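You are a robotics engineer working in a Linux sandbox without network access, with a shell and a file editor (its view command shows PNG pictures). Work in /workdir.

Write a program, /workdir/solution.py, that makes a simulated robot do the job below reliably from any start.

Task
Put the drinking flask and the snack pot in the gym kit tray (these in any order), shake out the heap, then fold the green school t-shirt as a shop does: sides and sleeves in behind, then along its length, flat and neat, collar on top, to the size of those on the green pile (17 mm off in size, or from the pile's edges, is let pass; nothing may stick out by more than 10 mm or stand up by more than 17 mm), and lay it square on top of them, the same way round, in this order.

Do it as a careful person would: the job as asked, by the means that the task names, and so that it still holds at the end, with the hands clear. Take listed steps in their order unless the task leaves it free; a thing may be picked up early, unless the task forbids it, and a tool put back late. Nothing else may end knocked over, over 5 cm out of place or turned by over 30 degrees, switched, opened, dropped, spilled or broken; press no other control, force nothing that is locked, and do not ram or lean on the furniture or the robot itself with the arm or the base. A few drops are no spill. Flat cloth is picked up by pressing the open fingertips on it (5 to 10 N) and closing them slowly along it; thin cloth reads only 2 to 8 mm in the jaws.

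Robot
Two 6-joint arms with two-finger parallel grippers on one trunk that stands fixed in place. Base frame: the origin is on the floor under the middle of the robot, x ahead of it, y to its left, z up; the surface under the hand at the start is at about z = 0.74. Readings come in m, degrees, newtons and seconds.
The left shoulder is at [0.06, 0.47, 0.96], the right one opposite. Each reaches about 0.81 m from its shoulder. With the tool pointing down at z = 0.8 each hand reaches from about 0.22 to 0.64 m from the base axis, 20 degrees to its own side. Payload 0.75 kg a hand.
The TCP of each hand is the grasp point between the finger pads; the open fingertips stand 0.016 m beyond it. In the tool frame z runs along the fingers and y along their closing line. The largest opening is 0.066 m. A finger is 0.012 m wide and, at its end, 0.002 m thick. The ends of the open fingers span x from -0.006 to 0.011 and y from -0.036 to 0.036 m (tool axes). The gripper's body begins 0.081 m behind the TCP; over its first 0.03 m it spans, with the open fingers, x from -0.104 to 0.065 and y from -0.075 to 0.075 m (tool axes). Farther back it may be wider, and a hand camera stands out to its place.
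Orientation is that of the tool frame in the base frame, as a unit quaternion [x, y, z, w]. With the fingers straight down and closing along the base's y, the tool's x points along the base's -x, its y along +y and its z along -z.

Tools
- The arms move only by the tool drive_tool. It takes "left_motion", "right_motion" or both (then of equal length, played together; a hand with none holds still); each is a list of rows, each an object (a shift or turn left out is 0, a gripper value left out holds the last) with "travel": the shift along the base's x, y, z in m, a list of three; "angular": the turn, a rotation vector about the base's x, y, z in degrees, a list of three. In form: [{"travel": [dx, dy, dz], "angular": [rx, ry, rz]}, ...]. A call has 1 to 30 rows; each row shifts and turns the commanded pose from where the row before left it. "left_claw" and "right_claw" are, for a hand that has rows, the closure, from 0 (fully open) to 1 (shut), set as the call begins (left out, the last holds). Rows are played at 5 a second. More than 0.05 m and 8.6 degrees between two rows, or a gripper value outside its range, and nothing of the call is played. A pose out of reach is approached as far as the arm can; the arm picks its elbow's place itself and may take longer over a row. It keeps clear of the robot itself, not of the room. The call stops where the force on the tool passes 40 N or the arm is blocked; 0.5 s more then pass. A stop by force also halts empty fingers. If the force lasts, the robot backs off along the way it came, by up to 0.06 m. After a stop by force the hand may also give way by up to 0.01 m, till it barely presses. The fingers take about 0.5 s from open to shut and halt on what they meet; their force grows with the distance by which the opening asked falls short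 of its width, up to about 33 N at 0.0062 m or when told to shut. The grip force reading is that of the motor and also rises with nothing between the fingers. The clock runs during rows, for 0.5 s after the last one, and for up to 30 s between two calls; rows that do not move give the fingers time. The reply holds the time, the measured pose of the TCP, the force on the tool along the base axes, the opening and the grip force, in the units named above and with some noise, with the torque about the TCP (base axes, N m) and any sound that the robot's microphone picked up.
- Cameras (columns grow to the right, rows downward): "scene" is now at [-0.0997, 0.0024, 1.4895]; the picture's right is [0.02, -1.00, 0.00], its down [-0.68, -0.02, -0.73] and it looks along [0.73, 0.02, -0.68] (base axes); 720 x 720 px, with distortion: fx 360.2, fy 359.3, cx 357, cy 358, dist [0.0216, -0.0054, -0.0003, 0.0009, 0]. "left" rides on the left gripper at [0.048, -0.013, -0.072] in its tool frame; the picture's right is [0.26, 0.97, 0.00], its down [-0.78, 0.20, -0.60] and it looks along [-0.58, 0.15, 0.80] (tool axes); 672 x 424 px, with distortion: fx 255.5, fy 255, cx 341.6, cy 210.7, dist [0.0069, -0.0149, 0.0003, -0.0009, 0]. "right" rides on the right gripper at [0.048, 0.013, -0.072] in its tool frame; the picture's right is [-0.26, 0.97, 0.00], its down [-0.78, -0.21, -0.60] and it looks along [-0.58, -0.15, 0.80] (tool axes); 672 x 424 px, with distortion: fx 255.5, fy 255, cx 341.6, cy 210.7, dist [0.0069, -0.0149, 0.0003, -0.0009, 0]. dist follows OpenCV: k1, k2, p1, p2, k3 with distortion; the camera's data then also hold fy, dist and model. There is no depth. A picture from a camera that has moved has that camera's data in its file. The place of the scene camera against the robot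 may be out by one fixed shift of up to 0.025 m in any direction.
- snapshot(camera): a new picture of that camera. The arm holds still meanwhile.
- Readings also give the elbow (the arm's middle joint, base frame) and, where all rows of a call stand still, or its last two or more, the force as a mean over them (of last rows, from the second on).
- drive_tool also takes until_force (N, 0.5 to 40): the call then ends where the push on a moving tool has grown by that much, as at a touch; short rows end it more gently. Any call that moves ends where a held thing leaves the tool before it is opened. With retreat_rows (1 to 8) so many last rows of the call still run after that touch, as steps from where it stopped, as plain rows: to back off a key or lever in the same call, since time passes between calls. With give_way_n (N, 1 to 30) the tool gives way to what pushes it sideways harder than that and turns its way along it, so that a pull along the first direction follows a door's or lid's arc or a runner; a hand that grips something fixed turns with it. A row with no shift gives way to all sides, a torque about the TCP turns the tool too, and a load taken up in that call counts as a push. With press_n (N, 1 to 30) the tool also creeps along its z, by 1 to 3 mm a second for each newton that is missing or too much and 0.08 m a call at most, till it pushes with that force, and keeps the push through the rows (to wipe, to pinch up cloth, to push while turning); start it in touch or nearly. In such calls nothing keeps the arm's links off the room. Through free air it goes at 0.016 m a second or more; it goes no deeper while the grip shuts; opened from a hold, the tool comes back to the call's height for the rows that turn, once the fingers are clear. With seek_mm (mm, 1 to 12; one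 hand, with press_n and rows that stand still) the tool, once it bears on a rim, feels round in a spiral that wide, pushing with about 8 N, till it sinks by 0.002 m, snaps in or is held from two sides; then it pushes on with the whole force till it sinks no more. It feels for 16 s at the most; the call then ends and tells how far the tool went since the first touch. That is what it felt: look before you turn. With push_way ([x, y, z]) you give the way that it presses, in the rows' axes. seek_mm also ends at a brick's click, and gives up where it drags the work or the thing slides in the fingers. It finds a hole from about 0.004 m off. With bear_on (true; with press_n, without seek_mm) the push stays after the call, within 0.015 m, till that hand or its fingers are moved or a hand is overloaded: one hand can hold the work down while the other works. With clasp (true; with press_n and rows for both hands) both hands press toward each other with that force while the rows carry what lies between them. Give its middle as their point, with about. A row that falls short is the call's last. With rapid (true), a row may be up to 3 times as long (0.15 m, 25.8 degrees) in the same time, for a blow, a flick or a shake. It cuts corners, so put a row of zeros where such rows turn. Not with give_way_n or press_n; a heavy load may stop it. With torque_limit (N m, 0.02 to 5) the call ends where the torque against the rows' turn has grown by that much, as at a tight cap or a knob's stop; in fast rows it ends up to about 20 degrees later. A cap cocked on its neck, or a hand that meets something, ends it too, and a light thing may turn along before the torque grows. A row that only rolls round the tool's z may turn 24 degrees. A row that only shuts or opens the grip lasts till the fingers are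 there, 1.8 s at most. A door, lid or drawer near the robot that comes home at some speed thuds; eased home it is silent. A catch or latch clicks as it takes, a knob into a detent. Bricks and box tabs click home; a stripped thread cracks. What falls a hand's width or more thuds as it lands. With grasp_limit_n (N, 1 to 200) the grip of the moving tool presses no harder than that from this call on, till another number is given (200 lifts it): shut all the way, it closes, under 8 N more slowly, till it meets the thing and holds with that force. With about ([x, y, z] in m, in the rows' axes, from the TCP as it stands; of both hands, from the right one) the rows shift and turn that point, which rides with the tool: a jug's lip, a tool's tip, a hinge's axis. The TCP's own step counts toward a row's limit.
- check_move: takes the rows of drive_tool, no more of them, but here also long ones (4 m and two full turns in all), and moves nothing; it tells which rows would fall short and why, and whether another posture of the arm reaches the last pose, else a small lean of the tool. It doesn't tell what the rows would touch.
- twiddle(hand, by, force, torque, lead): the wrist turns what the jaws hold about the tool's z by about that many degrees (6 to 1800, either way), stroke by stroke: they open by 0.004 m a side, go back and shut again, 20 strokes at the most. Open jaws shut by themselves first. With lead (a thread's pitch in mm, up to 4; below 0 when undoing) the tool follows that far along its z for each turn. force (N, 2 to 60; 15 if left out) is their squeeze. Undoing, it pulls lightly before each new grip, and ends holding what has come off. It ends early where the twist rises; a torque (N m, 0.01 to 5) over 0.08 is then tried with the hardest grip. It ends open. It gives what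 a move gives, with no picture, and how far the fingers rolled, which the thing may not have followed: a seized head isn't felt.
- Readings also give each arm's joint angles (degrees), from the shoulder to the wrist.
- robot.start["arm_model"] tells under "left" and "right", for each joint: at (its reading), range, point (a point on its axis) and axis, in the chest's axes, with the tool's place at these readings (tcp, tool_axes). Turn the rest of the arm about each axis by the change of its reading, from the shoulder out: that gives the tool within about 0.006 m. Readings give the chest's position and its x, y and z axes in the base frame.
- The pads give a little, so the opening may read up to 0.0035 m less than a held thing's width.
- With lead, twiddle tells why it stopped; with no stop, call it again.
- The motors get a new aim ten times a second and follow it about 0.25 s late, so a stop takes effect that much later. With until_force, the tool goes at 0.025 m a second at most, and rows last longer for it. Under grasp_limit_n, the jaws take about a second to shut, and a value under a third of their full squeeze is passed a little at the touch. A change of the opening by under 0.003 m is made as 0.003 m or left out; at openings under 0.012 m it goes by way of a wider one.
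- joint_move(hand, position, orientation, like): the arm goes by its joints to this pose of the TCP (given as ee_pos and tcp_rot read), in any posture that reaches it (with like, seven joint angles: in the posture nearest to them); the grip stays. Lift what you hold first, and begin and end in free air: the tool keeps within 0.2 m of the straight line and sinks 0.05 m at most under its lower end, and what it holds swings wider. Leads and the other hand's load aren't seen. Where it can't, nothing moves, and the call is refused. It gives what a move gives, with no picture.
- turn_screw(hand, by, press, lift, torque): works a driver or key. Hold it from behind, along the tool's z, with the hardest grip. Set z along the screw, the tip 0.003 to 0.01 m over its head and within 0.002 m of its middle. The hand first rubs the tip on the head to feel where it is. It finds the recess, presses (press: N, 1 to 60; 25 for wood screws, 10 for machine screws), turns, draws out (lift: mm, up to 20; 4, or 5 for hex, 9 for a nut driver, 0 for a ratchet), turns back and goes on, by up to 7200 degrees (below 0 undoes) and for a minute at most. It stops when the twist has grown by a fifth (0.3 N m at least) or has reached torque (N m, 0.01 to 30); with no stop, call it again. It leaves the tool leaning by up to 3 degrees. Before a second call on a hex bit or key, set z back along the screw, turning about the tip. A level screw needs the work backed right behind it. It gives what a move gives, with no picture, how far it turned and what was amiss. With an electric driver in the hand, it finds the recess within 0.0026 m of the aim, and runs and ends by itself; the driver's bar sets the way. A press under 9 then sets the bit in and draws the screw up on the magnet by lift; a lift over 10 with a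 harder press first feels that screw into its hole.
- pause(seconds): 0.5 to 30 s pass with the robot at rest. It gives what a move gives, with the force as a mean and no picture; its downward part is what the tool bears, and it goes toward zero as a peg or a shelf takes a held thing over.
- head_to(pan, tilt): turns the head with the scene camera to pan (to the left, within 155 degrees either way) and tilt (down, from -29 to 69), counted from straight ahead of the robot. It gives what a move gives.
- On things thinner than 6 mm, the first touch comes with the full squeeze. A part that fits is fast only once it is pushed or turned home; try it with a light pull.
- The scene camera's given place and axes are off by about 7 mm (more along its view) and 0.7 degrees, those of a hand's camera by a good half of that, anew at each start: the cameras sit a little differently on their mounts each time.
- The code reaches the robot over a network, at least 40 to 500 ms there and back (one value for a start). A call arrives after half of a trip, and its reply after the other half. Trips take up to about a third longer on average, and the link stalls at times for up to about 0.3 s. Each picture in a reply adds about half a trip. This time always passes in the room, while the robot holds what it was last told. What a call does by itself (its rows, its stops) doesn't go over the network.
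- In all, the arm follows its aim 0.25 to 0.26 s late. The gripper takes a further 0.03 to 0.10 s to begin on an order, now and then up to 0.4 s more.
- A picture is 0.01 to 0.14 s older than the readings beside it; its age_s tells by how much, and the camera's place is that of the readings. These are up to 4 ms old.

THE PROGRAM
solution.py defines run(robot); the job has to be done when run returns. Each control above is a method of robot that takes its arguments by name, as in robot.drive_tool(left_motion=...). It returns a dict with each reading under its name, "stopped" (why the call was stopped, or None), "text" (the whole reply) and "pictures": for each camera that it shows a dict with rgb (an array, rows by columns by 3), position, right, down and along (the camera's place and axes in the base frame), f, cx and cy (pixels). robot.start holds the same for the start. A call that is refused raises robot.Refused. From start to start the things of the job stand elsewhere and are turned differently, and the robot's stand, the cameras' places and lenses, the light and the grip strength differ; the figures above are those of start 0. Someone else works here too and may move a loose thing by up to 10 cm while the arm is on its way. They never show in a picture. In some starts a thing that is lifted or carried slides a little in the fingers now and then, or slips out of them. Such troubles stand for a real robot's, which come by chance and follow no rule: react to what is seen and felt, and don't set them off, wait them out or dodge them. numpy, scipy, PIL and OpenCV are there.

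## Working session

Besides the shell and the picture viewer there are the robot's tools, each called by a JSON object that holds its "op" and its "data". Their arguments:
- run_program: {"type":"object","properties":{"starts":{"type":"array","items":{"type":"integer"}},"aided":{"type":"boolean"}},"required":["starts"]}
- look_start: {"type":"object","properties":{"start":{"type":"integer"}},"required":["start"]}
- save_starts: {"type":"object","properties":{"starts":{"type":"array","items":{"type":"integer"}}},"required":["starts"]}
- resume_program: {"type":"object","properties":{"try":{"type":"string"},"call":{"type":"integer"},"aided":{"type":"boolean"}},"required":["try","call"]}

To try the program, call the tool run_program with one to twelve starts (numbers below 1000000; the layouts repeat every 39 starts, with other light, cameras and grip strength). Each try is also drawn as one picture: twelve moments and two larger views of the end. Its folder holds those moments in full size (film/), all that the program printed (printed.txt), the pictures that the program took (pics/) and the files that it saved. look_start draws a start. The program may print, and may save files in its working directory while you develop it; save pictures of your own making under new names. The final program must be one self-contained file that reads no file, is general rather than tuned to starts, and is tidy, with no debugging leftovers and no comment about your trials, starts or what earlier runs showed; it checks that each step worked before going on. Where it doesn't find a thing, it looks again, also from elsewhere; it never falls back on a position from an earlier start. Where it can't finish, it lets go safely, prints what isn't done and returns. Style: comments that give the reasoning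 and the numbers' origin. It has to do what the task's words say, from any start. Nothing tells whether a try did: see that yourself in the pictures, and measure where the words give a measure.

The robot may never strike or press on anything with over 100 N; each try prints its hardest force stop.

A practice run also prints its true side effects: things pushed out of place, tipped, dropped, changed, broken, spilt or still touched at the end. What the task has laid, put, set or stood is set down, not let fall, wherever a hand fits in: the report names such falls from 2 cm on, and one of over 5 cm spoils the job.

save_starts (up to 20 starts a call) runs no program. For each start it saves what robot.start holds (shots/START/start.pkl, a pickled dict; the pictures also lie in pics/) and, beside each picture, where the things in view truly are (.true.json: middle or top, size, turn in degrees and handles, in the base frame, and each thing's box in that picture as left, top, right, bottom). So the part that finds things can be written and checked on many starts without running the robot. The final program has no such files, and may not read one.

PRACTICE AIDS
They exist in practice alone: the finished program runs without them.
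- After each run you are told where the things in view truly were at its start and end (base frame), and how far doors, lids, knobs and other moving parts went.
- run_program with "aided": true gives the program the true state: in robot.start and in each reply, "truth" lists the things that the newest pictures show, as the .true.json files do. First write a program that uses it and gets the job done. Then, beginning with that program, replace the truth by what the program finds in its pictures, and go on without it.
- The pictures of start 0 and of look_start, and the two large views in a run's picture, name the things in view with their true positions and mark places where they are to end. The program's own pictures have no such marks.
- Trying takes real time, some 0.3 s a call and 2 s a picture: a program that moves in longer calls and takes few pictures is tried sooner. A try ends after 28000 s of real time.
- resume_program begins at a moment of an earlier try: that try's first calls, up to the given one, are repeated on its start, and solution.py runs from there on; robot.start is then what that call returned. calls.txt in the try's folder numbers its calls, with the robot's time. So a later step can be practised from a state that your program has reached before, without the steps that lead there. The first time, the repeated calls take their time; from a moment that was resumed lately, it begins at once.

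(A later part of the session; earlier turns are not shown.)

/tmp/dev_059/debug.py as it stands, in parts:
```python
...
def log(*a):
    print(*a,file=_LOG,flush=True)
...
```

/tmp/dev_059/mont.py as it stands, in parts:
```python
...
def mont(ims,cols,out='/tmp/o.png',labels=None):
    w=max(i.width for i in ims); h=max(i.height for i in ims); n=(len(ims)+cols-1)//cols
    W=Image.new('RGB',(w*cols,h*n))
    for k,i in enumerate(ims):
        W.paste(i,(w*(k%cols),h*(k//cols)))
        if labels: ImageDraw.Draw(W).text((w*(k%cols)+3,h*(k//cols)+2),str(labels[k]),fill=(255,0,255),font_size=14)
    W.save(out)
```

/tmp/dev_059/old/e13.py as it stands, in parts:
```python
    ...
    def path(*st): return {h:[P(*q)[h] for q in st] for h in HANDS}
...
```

```bash
cd /workdir/runs; for s in 100 101 102 103 104 105 106 107 108 109 111; do echo == $s; grep -h '^FLAT\|MISSED\|AGAIN\|^STRIP\|^SHORT\|^PACKET\|^SLID\|^END below\|^STEER\|^CHECK\|TROUBLE\|stopped in' 059_start$s/log.txt | cut -c1-170; done
```

```text
== 100
FLAT False [0.484, 0.253, -103.332] astray 0.06 crease [0.154 0.146 0.14  0.137 0.131 0.133 0.133] print 1037
FLAT True [0.402, 0.274, -97.582] astray 0.2 crease [0.082 0.08  0.078 0.08  0.082 0.087 0.09 ] print 0
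STRIP [  0.421   0.29  -98.169] 0.434 [0.166 0.17  0.17  0.171 0.175 0.178 0.179]
STRIP [6.6000e-01 3.2000e-02 1.8398e+02] 0.426 [0.165 0.168 0.172 0.174 0.175 0.176 0.177]
SHORT 0.0017
PACKET [0.44  0.023 3.784] 0.214 [0.183 0.182 0.183 0.184 0.186 0.187 0.188] sun [-0.101  0.003] 1222 bulge 0.0012
SLID [ 0.355 -0.215  1.634] to -0.212 home [ 0.363 -0.291 -4.91 ]
PACKET [0.439 0.023 3.731] 0.214 [0.183 0.182 0.182 0.185 0.186 0.187 0.188] sun [-0.101  0.002] 1240 bulge 0.0011
END below [ 0.345 -0.212  1.236] goal [ 0.346 -0.213  1.236] end [ 0.278 -0.216 -0.292] span 0.139 skew -0.0
STEER -0.0167 0.0023 0.8 held [0.064 0.006]
STEER -0.0042 0.0005 -0.3 held [0.064 0.005]
CHECK print 1234 [ 0.007 -0.002] 0.5 beyond [-0.015 -0.017 -0.015  0.003]
SLID [ 0.353 -0.304  0.421] to -0.291 home [ 0.363 -0.291 -4.91 ]
== 101
AGAIN
FLAT False [0.428, -0.1, 94.925] astray 0.0 crease [0.153 0.153 0.148 0.146 0.143 0.142 0.137] print 1202
FLAT True [0.352, -0.115, 89.445] astray 0.08 crease [0.092 0.09  0.089 0.089 0.09  0.09  0.091] print 0
STRIP [ 0.357 -0.126 88.558] 0.425 [0.168 0.172 0.174 0.177 0.179 0.179 0.177]
STRIP [6.57000e-01 9.00000e-03 1.71471e+02] 0.413 [0.168 0.175 0.172 0.166 0.173 0.178 0.179]
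SHORT 0.0018
PACKET [  0.452   0.066 -13.953] 0.223 [0.186 0.184 0.183 0.183 0.181 0.18  0.191] sun [-0.097  0.003] 1239 bulge 0.0014
SLID [ 0.377 -0.213  2.283] to -0.212 home [ 0.381 -0.299 -2.106]
PACKET [  0.452   0.066 -14.032] 0.223 [0.186 0.184 0.183 0.182 0.181 0.18  0.191] sun [-0.097  0.003] 1239 bulge 0.0012
END below [ 0.365 -0.21   1.937] goal [ 0.373 -0.209  1.937] end [ 0.305 -0.218  0.425] span 0.139 skew -0.0
STEER -0.0337 0.0082 0.2 held [0.081 0.003]
STEER -0.0025 0.0004 -0.7 held [0.082 0.002]
CHECK print 1205 [ 0.002 -0.001] -14.5 beyond [-0.019 -0.015 -0.013 -0.006]
TROUBLE the shirt does not lie square on the pile
SLID [ 0.378 -0.296 -5.652] to -0.299 home [ 0.381 -0.299 -2.106]
FLAT False [0.458, 0.253, -99.949] astray 0.01 crease [0.14  0.15  0.141 0.134 0.133 0.135 0.132] print 1302
FLAT True [0.386, 0.278, -95.032] astray 0.04 crease [0.069 0.07  0.07  0.071 0.075 0.082 0.087] print 0
STRIP [  0.417   0.275 -98.165] 0.423 [0.184 0.184 0.185 0.175 0.176 0.178 0.186]
STRIP [6.43000e-01 5.20000e-02 1.87115e+02] 0.403 [0.182 0.184 0.18  0.174 0.177 0.179 0.183]
SHORT 0.0132
PACKET [0.446 0.051 3.018] 0.214 [0.198 0.197 0.197 0.197 0.195 0.193 0.193] sun [-0.097  0.009] 1088 bulge 0.0019
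SLID [ 0.368 -0.221  3.178] to -0.212 home [ 0.381 -0.299 -2.106]
PACKET [0.445 0.051 3.063] 0.216 [0.198 0.197 0.197 0.197 0.195 0.193 0.193] sun [-0.097  0.009] 1091 bulge 0.002
END below [ 0.354 -0.213  4.257] goal [ 0.359 -0.207  4.257] end [ 0.292 -0.221  3.218] span 0.154 skew 0.5
STEER -0.0273 -0.001 -0.8 held [0.073 0.012]
STEER -0.0021 -0.0006 -0.9 held [0.075 0.012]
CHECK print 1054 [0.001 0.004] -9.8 beyond [-0.018  0.    -0.012 -0.007]
SLID [ 0.366 -0.304 -7.05 ] to -0.299 home [ 0.381 -0.299 -2.106]
== 102
[ 212| 67.1] grip         L [0.369 0.182 0.739] e=[0 0 0] l=1 F=[-1  2  1] w=3.5 stopped in row 5 (left hand): the force on the tool passed its limit at 40 N (the reading
AGAIN
AGAIN
AGAIN
FLAT False [0.442, -0.103, 95.81] astray 0.1 crease [0.164 0.161 0.155 0.153 0.148 0.15  0.145] print 1255
FLAT True [0.36, -0.107, 93.436] astray 0.14 crease [0.094 0.091 0.088 0.088 0.089 0.091 0.092] print 0
STRIP [ 0.367 -0.12  91.113] 0.429 [0.17  0.176 0.182 0.184 0.188 0.184 0.184]
STRIP [6.65000e-01 2.00000e-02 1.75986e+02] 0.425 [0.174 0.177 0.175 0.182 0.183 0.18  0.18 ]
SHORT -0.0003
PACKET [ 0.47   0.057 -9.958] 0.223 [0.194 0.194 0.195 0.195 0.196 0.198 0.2  ] sun [-0.108 -0.002] 1420 bulge 0.0008
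SLID [ 0.368 -0.212  5.87 ] to -0.212 home [ 0.377 -0.318  1.247]
PACKET [  0.47    0.058 -10.133] 0.224 [0.194 0.194 0.195 0.195 0.196 0.199 0.201] sun [-0.109 -0.003] 1416 bulge 0.0007
END below [ 0.358 -0.211  9.816] goal [ 0.359 -0.217  9.816] end [ 0.291 -0.227  9.225] span 0.15 skew 0.9
STEER -0.0255 0.0068 0.1 held [ 0.069 -0.007]
STEER -0.0013 -0.0007 0.0 held [ 0.069 -0.006]
CHECK print 1374 [ 0.003 -0.004] -4.3 beyond [-0.009 -0.006 -0.011  0.009]
SLID [ 0.378 -0.327 -0.867] to -0.318 home [ 0.377 -0.318  1.247]
== 103
FLAT True [0.421, -0.108, 91.716] astray 0.05 crease [0.163 0.164 0.16  0.159 0.145 0.145 0.139] print 0
FLAT False [0.4, -0.098, 91.255] astray 0.14 crease [0.132 0.129 0.128 0.125 0.117 0.122 0.125] print 1153
FLAT True [0.338, -0.112, 87.095] astray 0.21 crease [0.084 0.084 0.083 0.086 0.089 0.091 0.098] print 0
STRIP [ 0.35  -0.127 86.88 ] 0.433 [0.172 0.175 0.176 0.178 0.181 0.185 0.185]
STRIP [6.52000e-01 1.70000e-02 1.75954e+02] 0.422 [0.172 0.173 0.175 0.178 0.18  0.18  0.179]
SHORT 0.014
PACKET [ 0.48   0.036 -8.781] 0.222 [0.18  0.181 0.183 0.185 0.186 0.193 0.199] sun [-0.105 -0.002] 1350 bulge 0.002
SLID [ 0.381 -0.211 -2.649] to -0.212 home [ 0.375 -0.307  0.657]
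PACKET [ 0.48   0.036 -8.706] 0.222 [0.18  0.181 0.184 0.185 0.186 0.193 0.199] sun [-0.105 -0.002] 1352 bulge 0.0018
END below [ 0.371 -0.211 -1.307] goal [ 0.372 -0.216 -1.307] end [ 0.304 -0.212 -2.075] span 0.137 skew 0.7
STEER -0.0252 0.0017 -0.2 held [ 0.07  -0.001]
STEER -0.002 -0.0001 -0.9 held [ 0.071 -0.002]
CHECK print 1402 [0.003 0.001] -5.8 beyond [-0.023 -0.01  -0.006  0.   ]
SLID [ 0.38  -0.309 -2.97 ] to -0.307 home [ 0.375 -0.307  0.657]
== 104
FLAT False [0.43, -0.107, 92.272] astray 0.22 crease [0.155 0.151 0.15  0.148 0.143 0.149 0.149] print 1367
FLAT True [0.345, -0.106, 88.027] astray 0.22 crease [0.091 0.089 0.091 0.09  0.093 0.093 0.096] print 0
STRIP [ 0.354 -0.123 87.207] 0.435 [0.172 0.177 0.179 0.18  0.185 0.185 0.186]
STRIP [6.59000e-01 1.50000e-02 1.75465e+02] 0.434 [0.168 0.17  0.173 0.175 0.179 0.181 0.183]
SHORT 0.0058
PACKET [ 0.472  0.037 -6.341] 0.22 [0.193 0.194 0.194 0.195 0.196 0.195 0.199] sun [-0.107 -0.001] 1459 bulge 0.0006
SLID [ 0.385 -0.227 -2.148] to -0.212 home [ 0.38  -0.305  1.722]
PACKET [ 0.472  0.036 -6.308] 0.22 [0.193 0.193 0.194 0.195 0.196 0.195 0.199] sun [-0.107 -0.001] 1447 bulge 0.0004
END below [ 0.375 -0.226 -0.182] goal [ 0.375 -0.23  -0.182] end [ 0.307 -0.23  -0.853] span 0.153 skew 0.8
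STEER -0.0178 0.0067 -0.3 held [ 0.067 -0.004]
STEER -0.0028 0.0001 0.1 held [ 0.069 -0.004]
CHECK print 1400 [ 0.006 -0.001] 0.0 beyond [-0.012 -0.01  -0.011  0.009]
SLID [ 0.389 -0.314 -2.664] to -0.305 home [ 0.38  -0.305  1.722]
== 105
FLAT False [0.432, -0.108, 93.074] astray 0.02 crease [0.163 0.156 0.153 0.15  0.146 0.149 0.15 ] print 1323
FLAT True [0.362, -0.101, 90.398] astray 0.22 crease [0.097 0.096 0.096 0.098 0.097 0.097 0.097] print 0
STRIP [ 0.369 -0.117 90.036] 0.429 [0.168 0.178 0.18  0.182 0.18  0.182 0.182]
STRIP [6.63000e-01 2.40000e-02 1.77032e+02] 0.429 [0.168 0.174 0.174 0.177 0.178 0.178 0.179]
SHORT 0.0138
PACKET [ 0.494  0.029 -4.97 ] 0.22 [0.185 0.184 0.185 0.186 0.186 0.19  0.191] sun [-0.105  0.003] 1498 bulge 0.0009
SLID [ 0.381 -0.214  2.85 ] to -0.212 home [ 0.386 -0.296 -1.303]
PACKET [ 0.494  0.029 -4.899] 0.22 [0.184 0.184 0.185 0.186 0.186 0.19  0.191] sun [-0.105  0.003] 1506 bulge 0.0009
END below [ 0.371 -0.214  4.944] goal [ 0.372 -0.214  4.944] end [ 0.305 -0.224  4.084] span 0.138 skew 0.6
STEER -0.0285 0.0073 -0.9 held [ 0.071 -0.002]
STEER -0.0006 -0.0013 -0.8 held [ 0.072 -0.001]
CHECK print 1509 [0.    0.001] -3.3 beyond [-0.021 -0.017 -0.013 -0.003]
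SLID [ 0.38  -0.295 -6.066] to -0.296 home [ 0.386 -0.296 -1.303]
== 106
FLAT True [0.438, -0.094, 94.209] astray 0.1 crease [0.168 0.16  0.152 0.148 0.144 0.141 0.14 ] print 0
FLAT False [0.403, -0.103, 90.992] astray 0.19 crease [0.134 0.129 0.124 0.119 0.118 0.123 0.128] print 1214
FLAT True [0.333, -0.116, 87.735] astray 0.13 crease [0.075 0.08  0.082 0.081 0.086 0.088 0.087] print 0
STRIP [ 0.357 -0.122 88.327] 0.433 [0.174 0.179 0.181 0.177 0.182 0.185 0.179]
STRIP [6.51000e-01 2.10000e-02 1.75352e+02] 0.42 [0.181 0.183 0.177 0.172 0.176 0.179 0.181]
[1539|192.9] grip         L [0.272 0.128 0.745] e=[0 0 0] l=12 F=[-1  2  1] w=3.0 R [ 0.26  -0.023  0.742] e=[0 0 0] l=13 F=[ 0  2 -1] w=43.3 stopped in row 2 (right hand
SHORT 0.004
PACKET [ 0.464  0.031 -5.967] 0.218 [0.182 0.184 0.186 0.189 0.193 0.197 0.198] sun [-0.105 -0.006] 1317 bulge 0.002
SLID [ 0.387 -0.218 -8.091] to -0.212 home [ 0.378 -0.309 -3.485]
PACKET [ 0.466  0.031 -6.033] 0.216 [0.183 0.184 0.187 0.189 0.193 0.197 0.198] sun [-0.105 -0.007] 1322 bulge 0.002
END below [ 0.377 -0.215 -6.855] goal [ 0.375 -0.225 -6.855] end [ 0.308 -0.213 -8.993] span 0.143 skew -0.6
STEER -0.0264 -0.0033 0.4 held [0.069 0.008]
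STEER 0.0006 0.0 1.1 held [0.067 0.009]
CHECK print 1329 [-0.003  0.01 ] -1.3 beyond [-0.02  -0.012 -0.011 -0.001]
SLID [ 0.387 -0.312 -8.36 ] to -0.309 home [ 0.378 -0.309 -3.485]
== 107
AGAIN
FLAT False [0.483, 0.256, -105.077] astray 0.15 crease [0.161 0.154 0.145 0.137 0.128 0.13  0.127] print 1216
FLAT True [0.39, 0.277, -96.353] astray 0.03 crease [0.075 0.077 0.077 0.077 0.079 0.081 0.083] print 0
STRIP [  0.403   0.282 -96.312] 0.427 [0.176 0.185 0.184 0.18  0.178 0.18  0.186]
STRIP [6.61000e-01 4.10000e-02 1.84556e+02] 0.426 [0.171 0.175 0.176 0.178 0.176 0.18  0.174]
SHORT -0.0046
PACKET [0.426 0.01  3.502] 0.223 [0.186 0.186 0.187 0.188 0.188 0.189 0.195] sun [-0.107  0.008] 1210 bulge 0.0016
[2978|322.0] push_pile    R [ 0.378 -0.35   0.767] e=[0 0 0] l=26 F=[3 0 3] w=66.0 stopped in row 16 (right hand): the force on the tool passed its limit at 40 N (the rea
SLID [ 0.368 -0.239  2.154] to -0.212 home [ 0.367 -0.304  1.892]
[3013|335.9] push_pile    R [ 0.378 -0.323  0.758] e=[0 0 0] l=25 F=[ 5  0 -1] w=66.0 stopped in row 12 (right hand): the force on the tool passed its limit at 40 N (the 
SLID [ 0.374 -0.199  0.452] to -0.212 home [ 0.367 -0.304  1.892]
PACKET [0.426 0.01  3.435] 0.223 [0.186 0.186 0.187 0.189 0.188 0.189 0.195] sun [-0.106  0.008] 1221 bulge 0.0017
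END below [ 0.364 -0.197 -0.266] goal [ 0.365 -0.192 -0.266] end [ 0.297 -0.198 -2.299] span 0.139 skew -0.5
STEER -0.0245 0.0004 1.2 held [0.067 0.013]
STEER -0.0004 0.0001 -0.1 held [0.066 0.013]
CHECK print 1266 [ 0.002 -0.002] -0.7 beyond [-0.023 -0.002 -0.004  0.006]
SLID [ 0.387 -0.328  6.817] to -0.304 home [ 0.367 -0.304  1.892]
SLID [ 0.387 -0.317  5.988] to -0.304 home [ 0.367 -0.304  1.892]
== 108
FLAT False [0.411, -0.105, 92.479] astray 0.04 crease [0.143 0.138 0.138 0.136 0.135 0.135 0.133] print 1410
FLAT True [0.328, -0.106, 86.383] astray 0.17 crease [0.074 0.078 0.081 0.083 0.085 0.087 0.089] print 0
STRIP [ 0.344 -0.12  87.098] 0.426 [0.163 0.172 0.179 0.18  0.18  0.185 0.189]
STRIP [6.54000e-01 1.30000e-02 1.72697e+02] 0.415 [0.164 0.172 0.17  0.166 0.176 0.18  0.186]
SHORT 0.01
PACKET [ 0.477  0.056 -9.269] 0.216 [0.186 0.185 0.186 0.186 0.186 0.193 0.198] sun [-0.102 -0.001] 1186 bulge 0.0018
SLID [ 0.36  -0.21   2.793] to -0.212 home [ 0.367 -0.29  -1.164]
PACKET [ 0.477  0.057 -9.38 ] 0.217 [0.186 0.185 0.186 0.186 0.187 0.193 0.198] sun [-0.102 -0.   ] 1144 bulge 0.0018
END below [ 0.348 -0.206  3.782] goal [ 0.351 -0.21   3.782] end [ 0.283 -0.215  2.324] span 0.138 skew 0.0
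STEER -0.0266 0.0087 4.2 held [0.07  0.002]
STEER -0.0025 0.0004 0.1 held [0.07  0.001]
CHECK print 1252 [ 0.005 -0.002] -6.1 beyond [-0.016 -0.015 -0.013  0.005]
SLID [ 0.36  -0.291 -2.161] to -0.29 home [ 0.367 -0.29  -1.164]
== 109
FLAT False [0.482, 0.254, -103.909] astray 0.12 crease [0.164 0.156 0.151 0.147 0.137 0.138 0.133] print 1294
FLAT True [0.406, 0.276, -99.517] astray 0.03 crease [0.086 0.085 0.085 0.084 0.085 0.085 0.087] print 0
STRIP [   0.418    0.285 -102.005] 0.429 [0.171 0.174 0.176 0.177 0.175 0.173 0.168]
STRIP [6.64000e-01 5.30000e-02 1.87238e+02] 0.43 [0.16  0.171 0.178 0.178 0.173 0.169 0.162]
SHORT 0.0085
PACKET [0.445 0.045 3.592] 0.223 [0.183 0.18  0.178 0.179 0.182 0.183 0.182] sun [-0.11   0.001] 1311 bulge 0.0015
SLID [ 0.362 -0.213  8.704] to -0.212 home [ 0.369 -0.307  3.929]
PACKET [0.445 0.045 3.571] 0.223 [0.183 0.18  0.178 0.179 0.183 0.183 0.182] sun [-0.11   0.001] 1304 bulge 0.0013
END below [ 0.351 -0.21   9.995] goal [ 0.349 -0.212  9.995] end [ 0.282 -0.223  7.171] span 0.138 skew -1.3
STEER -0.02 0.0035 2.1 held [0.065 0.005]
STEER -0.0008 -0.0002 -0.1 held [0.065 0.005]
CHECK print 1323 [0.002 0.002] -2.3 beyond [-0.015 -0.012 -0.017 -0.011]
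SLID [ 0.368 -0.31   3.679] to -0.307 home [ 0.369 -0.307  3.929]
== 111
FLAT True [0.431, -0.103, 93.424] astray 0.23 crease [0.17  0.166 0.163 0.156 0.15  0.147 0.144] print 0
FLAT False [0.413, -0.084, 94.423] astray 0.43 crease [0.145 0.135 0.132 0.127 0.12  0.12  0.12 ] print 1161
FLAT True [0.349, -0.102, 90.223] astray 0.19 crease [0.088 0.086 0.085 0.085 0.085 0.085 0.088] print 0
STRIP [ 0.352 -0.118 87.08 ] 0.432 [0.164 0.176 0.179 0.181 0.183 0.185 0.183]
STRIP [6.57000e-01 2.50000e-02 1.76604e+02] 0.427 [0.165 0.172 0.172 0.176 0.178 0.179 0.181]
SHORT 0.0016
PACKET [ 0.464  0.058 -9.018] 0.229 [0.184 0.181 0.182 0.184 0.186 0.191 0.19 ] sun [-0.114 -0.013] 1411 bulge 0.002
SLID [ 0.378 -0.219  0.557] to -0.212 home [ 0.38  -0.298 -1.212]
PACKET [ 0.465  0.058 -8.758] 0.228 [0.185 0.182 0.183 0.184 0.186 0.189 0.19 ] sun [-0.113 -0.012] 1390 bulge 0.002
END below [ 0.367 -0.219  2.491] goal [ 0.366 -0.234  2.491] end [ 0.297 -0.227  0.515] span 0.14 skew -0.5
STEER -0.0182 0.0102 -0.9 held [ 0.067 -0.017]
STEER -0.0019 -0.0009 -0.4 held [ 0.067 -0.017]
CHECK print 1484 [ 0.003 -0.005] -9.5 beyond [-0.013 -0.014 -0.015  0.003]
SLID [ 0.379 -0.304 -5.425] to -0.298 home [ 0.38  -0.298 -1.212]
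```

```bash
cd /workdir/runs; cut -c1-200 059_start110/log.txt; ls 059_start110/pics | grep png | tr '\n' ' '; cat /tmp/t/endv.py; ls 059_start100
```

```text
[   6|  4.1] calibrate    L [0.29  0.369 0.772] e=[ 0 -1 12] l=15 F=[ 0 -1  4] w=66.0 R [ 0.282 -0.101  0.765] e=[ 2 -1  5] l=14 F=[2 2 2] w=66.0
  pic 003_scene.png
[  14|  7.4] calibrate    L [0.559 0.379 0.768] e=[-1 -1  8] l=15 F=[-2  1  4] w=66.0 R [ 0.47  -0.121  0.762] e=[ 0 -1  2] l=14 F=[0 1 4] w=66.0
  pic 005_scene.png
  pic 006_right.png
[  22| 10.5] park         L [0.332 0.4   0.966] e=[2 0 6] l=1 F=[ 7 -1  1] w=66.0 R [ 0.331 -0.418  0.961] e=[1 2 1] l=0 F=[8 1 2] w=66.0
  pic 008_scene.png
  locate tray [ 0.605 -0.371 -1.598] q=0.80
  locate pot [ 0.564 -0.243 -2.34 ] q=0.83
  locate flask [ 0.657 -0.248  0.335] q=0.60
[  27| 13.1] take         R [ 0.513 -0.243  0.888] e=[-2 -1 -2] l=22 F=[-8 -5  1] w=66.0
  pic 010_scene.png
  locate pot [ 0.564 -0.243 -2.449] q=0.83
  locate tray [  0.597  -0.379 -89.198] q=0.41
[  30| 14.8] take         R [ 0.549 -0.243  0.796] e=[-5 -2 -1] l=22 F=[-8 -4  4] w=66.0
  pic 012_right.png
APART pot [0.0127 0.0018]
[  33| 16.3] take         R [ 0.571 -0.243  0.753] e=[-7 -2 -2] l=21 F=[-9 -4  5] w=66.0
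[  36| 18.1] grip         R [ 0.573 -0.242  0.754] e=[-5 -1 -1] l=22 F=[-8 -4  3] w=47.2
[  41| 19.4] lost         R [ 0.566 -0.246  0.808] e=[ -7  -4 -19] l=21 F=[ 1  0 -7] w=47.2
[  50| 22.4] lost         R [ 0.587 -0.351  0.829] e=[-3  0 -1] l=23 F=[-16  -6   0] w=47.2
  pic 018_scene.png
  locate tray [ 0.605 -0.371 -1.688] q=0.63
[  57| 24.2] lost         R [ 0.588 -0.35   0.782] e=[-2  1  3] l=23 F=[2 2 2] w=47.2
[  61| 26.4] press        R [ 0.588 -0.35   0.763] e=[ -2   1 -16] l=23 F=[2 1 2] w=47.2
[  65| 28.5] press        R [ 0.589 -0.35   0.762] e=[-1  1  1] l=23 F=[-7 -2  7] w=47.0
[  68| 29.9] grip         R [ 0.588 -0.35   0.758] e=[-1  1 -1] l=23 F=[-1  0  3] w=63.0
[  71| 31.3] stow         R [ 0.584 -0.32   0.885] e=[ -4  -1 -22] l=24 F=[ 2  0 -5] w=63.0
[  76| 34.7] take         R [ 0.625 -0.259  0.88 ] e=[ -4  -1 -10] l=21 F=[-11  -3  -2] w=66.0
  pic 027_scene.png
  locate flask [ 0.657 -0.248  0.322] q=0.61
  locate tray [ 0.605 -0.37  -2.28 ] q=0.80
[  82| 36.3] take         R [ 0.65  -0.249  0.826] e=[-6  0 -6] l=21 F=[-14  -6   2] w=66.0
  pic 029_right.png
APART flask [-0.0043  0.0038]
[  85| 37.8] take         R [ 0.663 -0.245  0.796] e=[-6 -1 -6] l=21 F=[-16  -5   3] w=66.0
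[  87| 39.6] grip         R [ 0.664 -0.243  0.796] e=[-4  0 -6] l=22 F=[-6 -3  2] w=42.0
[  90| 41.0] lost         R [ 0.659 -0.245  0.867] e=[ -5  -2 -29] l=20 F=[ 3  1 -6] w=42.0
[  95| 42.7] lost         R [ 0.651 -0.341  0.888] e=[ -2  -1 -21] l=20 F=[20  4 -1] w=42.0
  pic 035_scene.png
  locate tray [ 0.605 -0.37  -1.94 ] q=0.79
[ 101| 44.4] lost         R [ 0.651 -0.341  0.848] e=[-1 -1  0] l=22 F=[2 0 4] w=42.0
[ 104| 46.6] press        R [ 0.651 -0.341  0.824] e=[ -1  -1 -24] l=22 F=[2 0 3] w=42.0
[ 107| 48.8] press        R [ 0.651 -0.341  0.8  ] e=[ -2  -1 -22] l=22 F=[1 0 4] w=42.0
[ 110| 50.1] grip         R [ 0.65  -0.34   0.796] e=[-3  0 -1] l=22 F=[2 0 2] w=56.0
[ 112| 51.3] stow         R [ 0.617 -0.349  0.889] e=[ -5   2 -18] l=20 F=[ 1  0 -5] w=56.0
[ 115| 53.9] park         L [0.329 0.4   0.966] e=[-1  0  6] l=1 F=[ 3 -1  0] w=66.0 R [ 0.333 -0.418  0.963] e=[3 2 3] l=1 F=[8 1 0] w=66.0
  pic 044_scene.png
  locate tray [  0.767  -0.289 -21.144] q=0.27
  pic 045_right.png
  locate tray [  0.815  -0.311 -87.821] q=0.26
[ 125| 56.8] find         L [0.331 0.4   0.971] e=[ 1  0 11] l=1 F=[0 0 3] w=66.0 R [ 0.496 -0.282  0.911] e=[-4 -2  1] l=10 F=[-9 -4  0] w=66.0
  pic 047_scene.png
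  locate tray [  0.782  -0.277 -83.277] q=0.18
  pic 048_right.png
  locate tray [  0.835  -0.318 -20.821] q=0.24
[ 131| 59.3] find         L [0.331 0.4   0.97 ] e=[ 1  0 10] l=1 F=[-1  0  4] w=66.0 R [ 0.332 -0.42   0.963] e=[2 0 3] l=10 F=[7 2 1] w=66.0
  pic 050_scene.png
  locate tray [  0.764  -0.289 -21.659] q=0.27
  pic 051_right.png
  locate tray [ 0.601 -0.371 89.205] q=0.42
  locate tray [  0.764  -0.289 -21.659] q=0.27
  locate tray [ 0.601 -0.371 89.205] q=0.42
  locate pot [  0.584  -0.346 -86.385] q=0.76
  locate flask [ 0.669 -0.353 -4.185] q=0.51
[ 140| 62.6] take         R [ 0.635 -0.359  0.888] e=[-6  0 -2] l=22 F=[-12  -2  -1] w=66.0
  pic 053_scene.png
  locate flask [ 0.669 -0.353 -3.843] q=0.49
  locate tray [  0.764  -0.289 -21.57 ] q=0.26
  pic 054_right.png
  locate tray [  0.805  -0.316 -12.463] q=0.27
[ 147| 65.1] find         L [0.33  0.4   0.971] e=[ 0  0 11] l=1 F=[ 1 -1  4] w=66.0 R [ 0.5   -0.278  0.901] e=[ 0  2 -9] l=9 F=[12  4 -2] w=66.0
  pic 056_scene.png
  locate tray [ 0.594 -0.412 88.745] q=0.18
  pic 057_right.png
  locate tray [  0.83   -0.308 -21.117] q=0.25
[ 153| 67.6] find         L [0.33  0.4   0.971] e=[ 0  0 11] l=1 F=[0 0 3] w=66.0 R [ 0.332 -0.417  0.964] e=[2 3 4] l=10 F=[7 2 1] w=66.0
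  pic 059_scene.png
  locate tray [  0.765  -0.289 -21.169] q=0.27
  pic 060_right.png
  locate tray [  0.821  -0.321 -10.947] q=0.27
[ 164| 70.5] find         L [0.33  0.4   0.971] e=[ 0  0 11] l=1 F=[1 0 4] w=66.0 R [ 0.458 -0.152  0.939] e=[-2 -2 -1] l=10 F=[-9 -8 -3] w=66.0
  pic 062_scene.png
  locate tray [  0.594  -0.419 -23.851] q=0.19
  pic 063_right.png
  locate tray [  0.812  -0.281 -78.936] q=0.22
[ 171| 73.4] park         L [0.329 0.4   0.969] e=[-1  0  9] l=1 F=[-3  2  0] w=66.0 R [ 0.333 -0.418  0.963] e=[3 2 3] l=0 F=[8 1 0] w=66.0
000_left.png 000_right.png 000_scene.png 003_scene.png 005_scene.png 006_right.png 008_scene.png 010_scene.png 012_right.png 018_scene.png 027_scene.png 029_right.png 035_scene.png 044_scene.png 045_right.png 047_scene.png 048_right.png 050_scene.png 051_right.png 053_scene.png 054_right.png 056_scene.png 057_right.png 059_scene.png 060_right.png 062_scene.png 063_right.png """endv.py RUN starts: side view, packet, final"""
import sys,glob,re; sys.path.insert(0,'/workdir/dev')
from off import *
ims=[];L=[]
for s in sys.argv[2].split(','):
    d='/workdir/runs/%03d_start%s'%(int(sys.argv[1]),s); log=open(d+'/log.txt').read()
    f=re.findall(r'pic (\d+_scene.png)[^\n]*\n(?:  sun[^\n]*\n)?PACKET',log)[-1]
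    ims.append(Image.open(d+'/pics/'+f).convert('RGB').crop((270,290,430,430)).resize((480,420),Image.LANCZOS)); L.append(s+' packet')
    f=sorted(glob.glob(d+'/pics/*_left.png'))
    ims.append(Image.open(f[-1]).convert('RGB').crop((220,130,400,287)).rotate(180).resize((480,420),Image.LANCZOS) if f else Image.new('RGB',(480,420))); L.append(s+' side')
    f=re.findall(r'pic (\d+_scene.png)[^\n]*\n(?:  sun[^\n]*\n)?CHECK',log)
    ims.append(Image.open(d+'/pics/'+f[-1]).convert('RGB').crop((390,370,560,519)).resize((480,420),Image.LANCZOS) if f else Image.new('RGB',(480,420))); L.append(s+' laid')
    f=sorted(glob.glob(d+'/pics/*_right.png'))
    ims.append(Image.open(f[-1]).convert('RGB').rotate(180).crop((130,40,570,424)).resize((480,420),Image.LANCZOS)); L.append(s+' above')
mont(ims,4,'/tmp/p.png',L)
cal.pkl
calls.txt
film
film.png
log.txt
pics
pics.pkl
pile.pkl
printed.txt
solution.py
states.pkl
```

```bash
cd /tmp/t; cat > endv2.py <<'E'
"""endv2.py RUN starts: packet, laid, after push back, from above"""
import sys,glob,re; sys.path.insert(0,'/workdir/dev')
from off import *
ims=[];L=[]
for s in sys.argv[2].split(','):
    d='/workdir/runs/%03d_start%s'%(int(sys.argv[1]),s); log=open(d+'/log.txt').read()
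    f=re.findall(r'pic (\d+_scene.png)[^\n]*\n(?:  sun[^\n]*\n)?PACKET',log)[-1]
    ims.append(Image.open(d+'/pics/'+f).convert('RGB').crop((270,290,430,430)).resize((480,420),Image.LANCZOS)); L.append(s+' packet')
    f=re.findall(r'pic (\d+_scene.png)[^\n]*\n(?:  sun[^\n]*\n)?CHECK',log)
    ims.append(Image.open(d+'/pics/'+f[-1]).convert('RGB').crop((380,350,550,499)).resize((480,420),Image.LANCZOS)); L.append(s+' laid')
    f=sorted(glob.glob(d+'/pics/*_scene.png'))
    ims.append(Image.open(f[-1]).convert('RGB').crop((420,350,590,499)).resize((480,420),Image.LANCZOS)); L.append(s+' end')
    f=sorted(glob.glob(d+'/pics/*_right.png'))
    ims.append(Image.open(f[-1]).convert('RGB').rotate(180).crop((130,40,570,424)).resize((480,420),Image.LANCZOS)); L.append(s+' above')
mont(ims,4,'/tmp/p.png',L)
E
python3 endv2.py 59 100,101,107,111; cp /tmp/p.png /tmp/p1.png; cd /workdir/runs/059_start110/pics; python3 -c "
import sys; sys.path.insert(0,'/workdir/dev')
from off import *
ims=[Image.open(f).convert('RGB').crop((400,220,620,440)).resize((660,660),Image.LANCZOS) for f in ('008_scene.png','044_scene.png')]+[Image.open('045_right.png').convert('RGB')]
mont(ims,3,'/tmp/p2.png',['008','044','045'])"
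```

```text
(no output)
```

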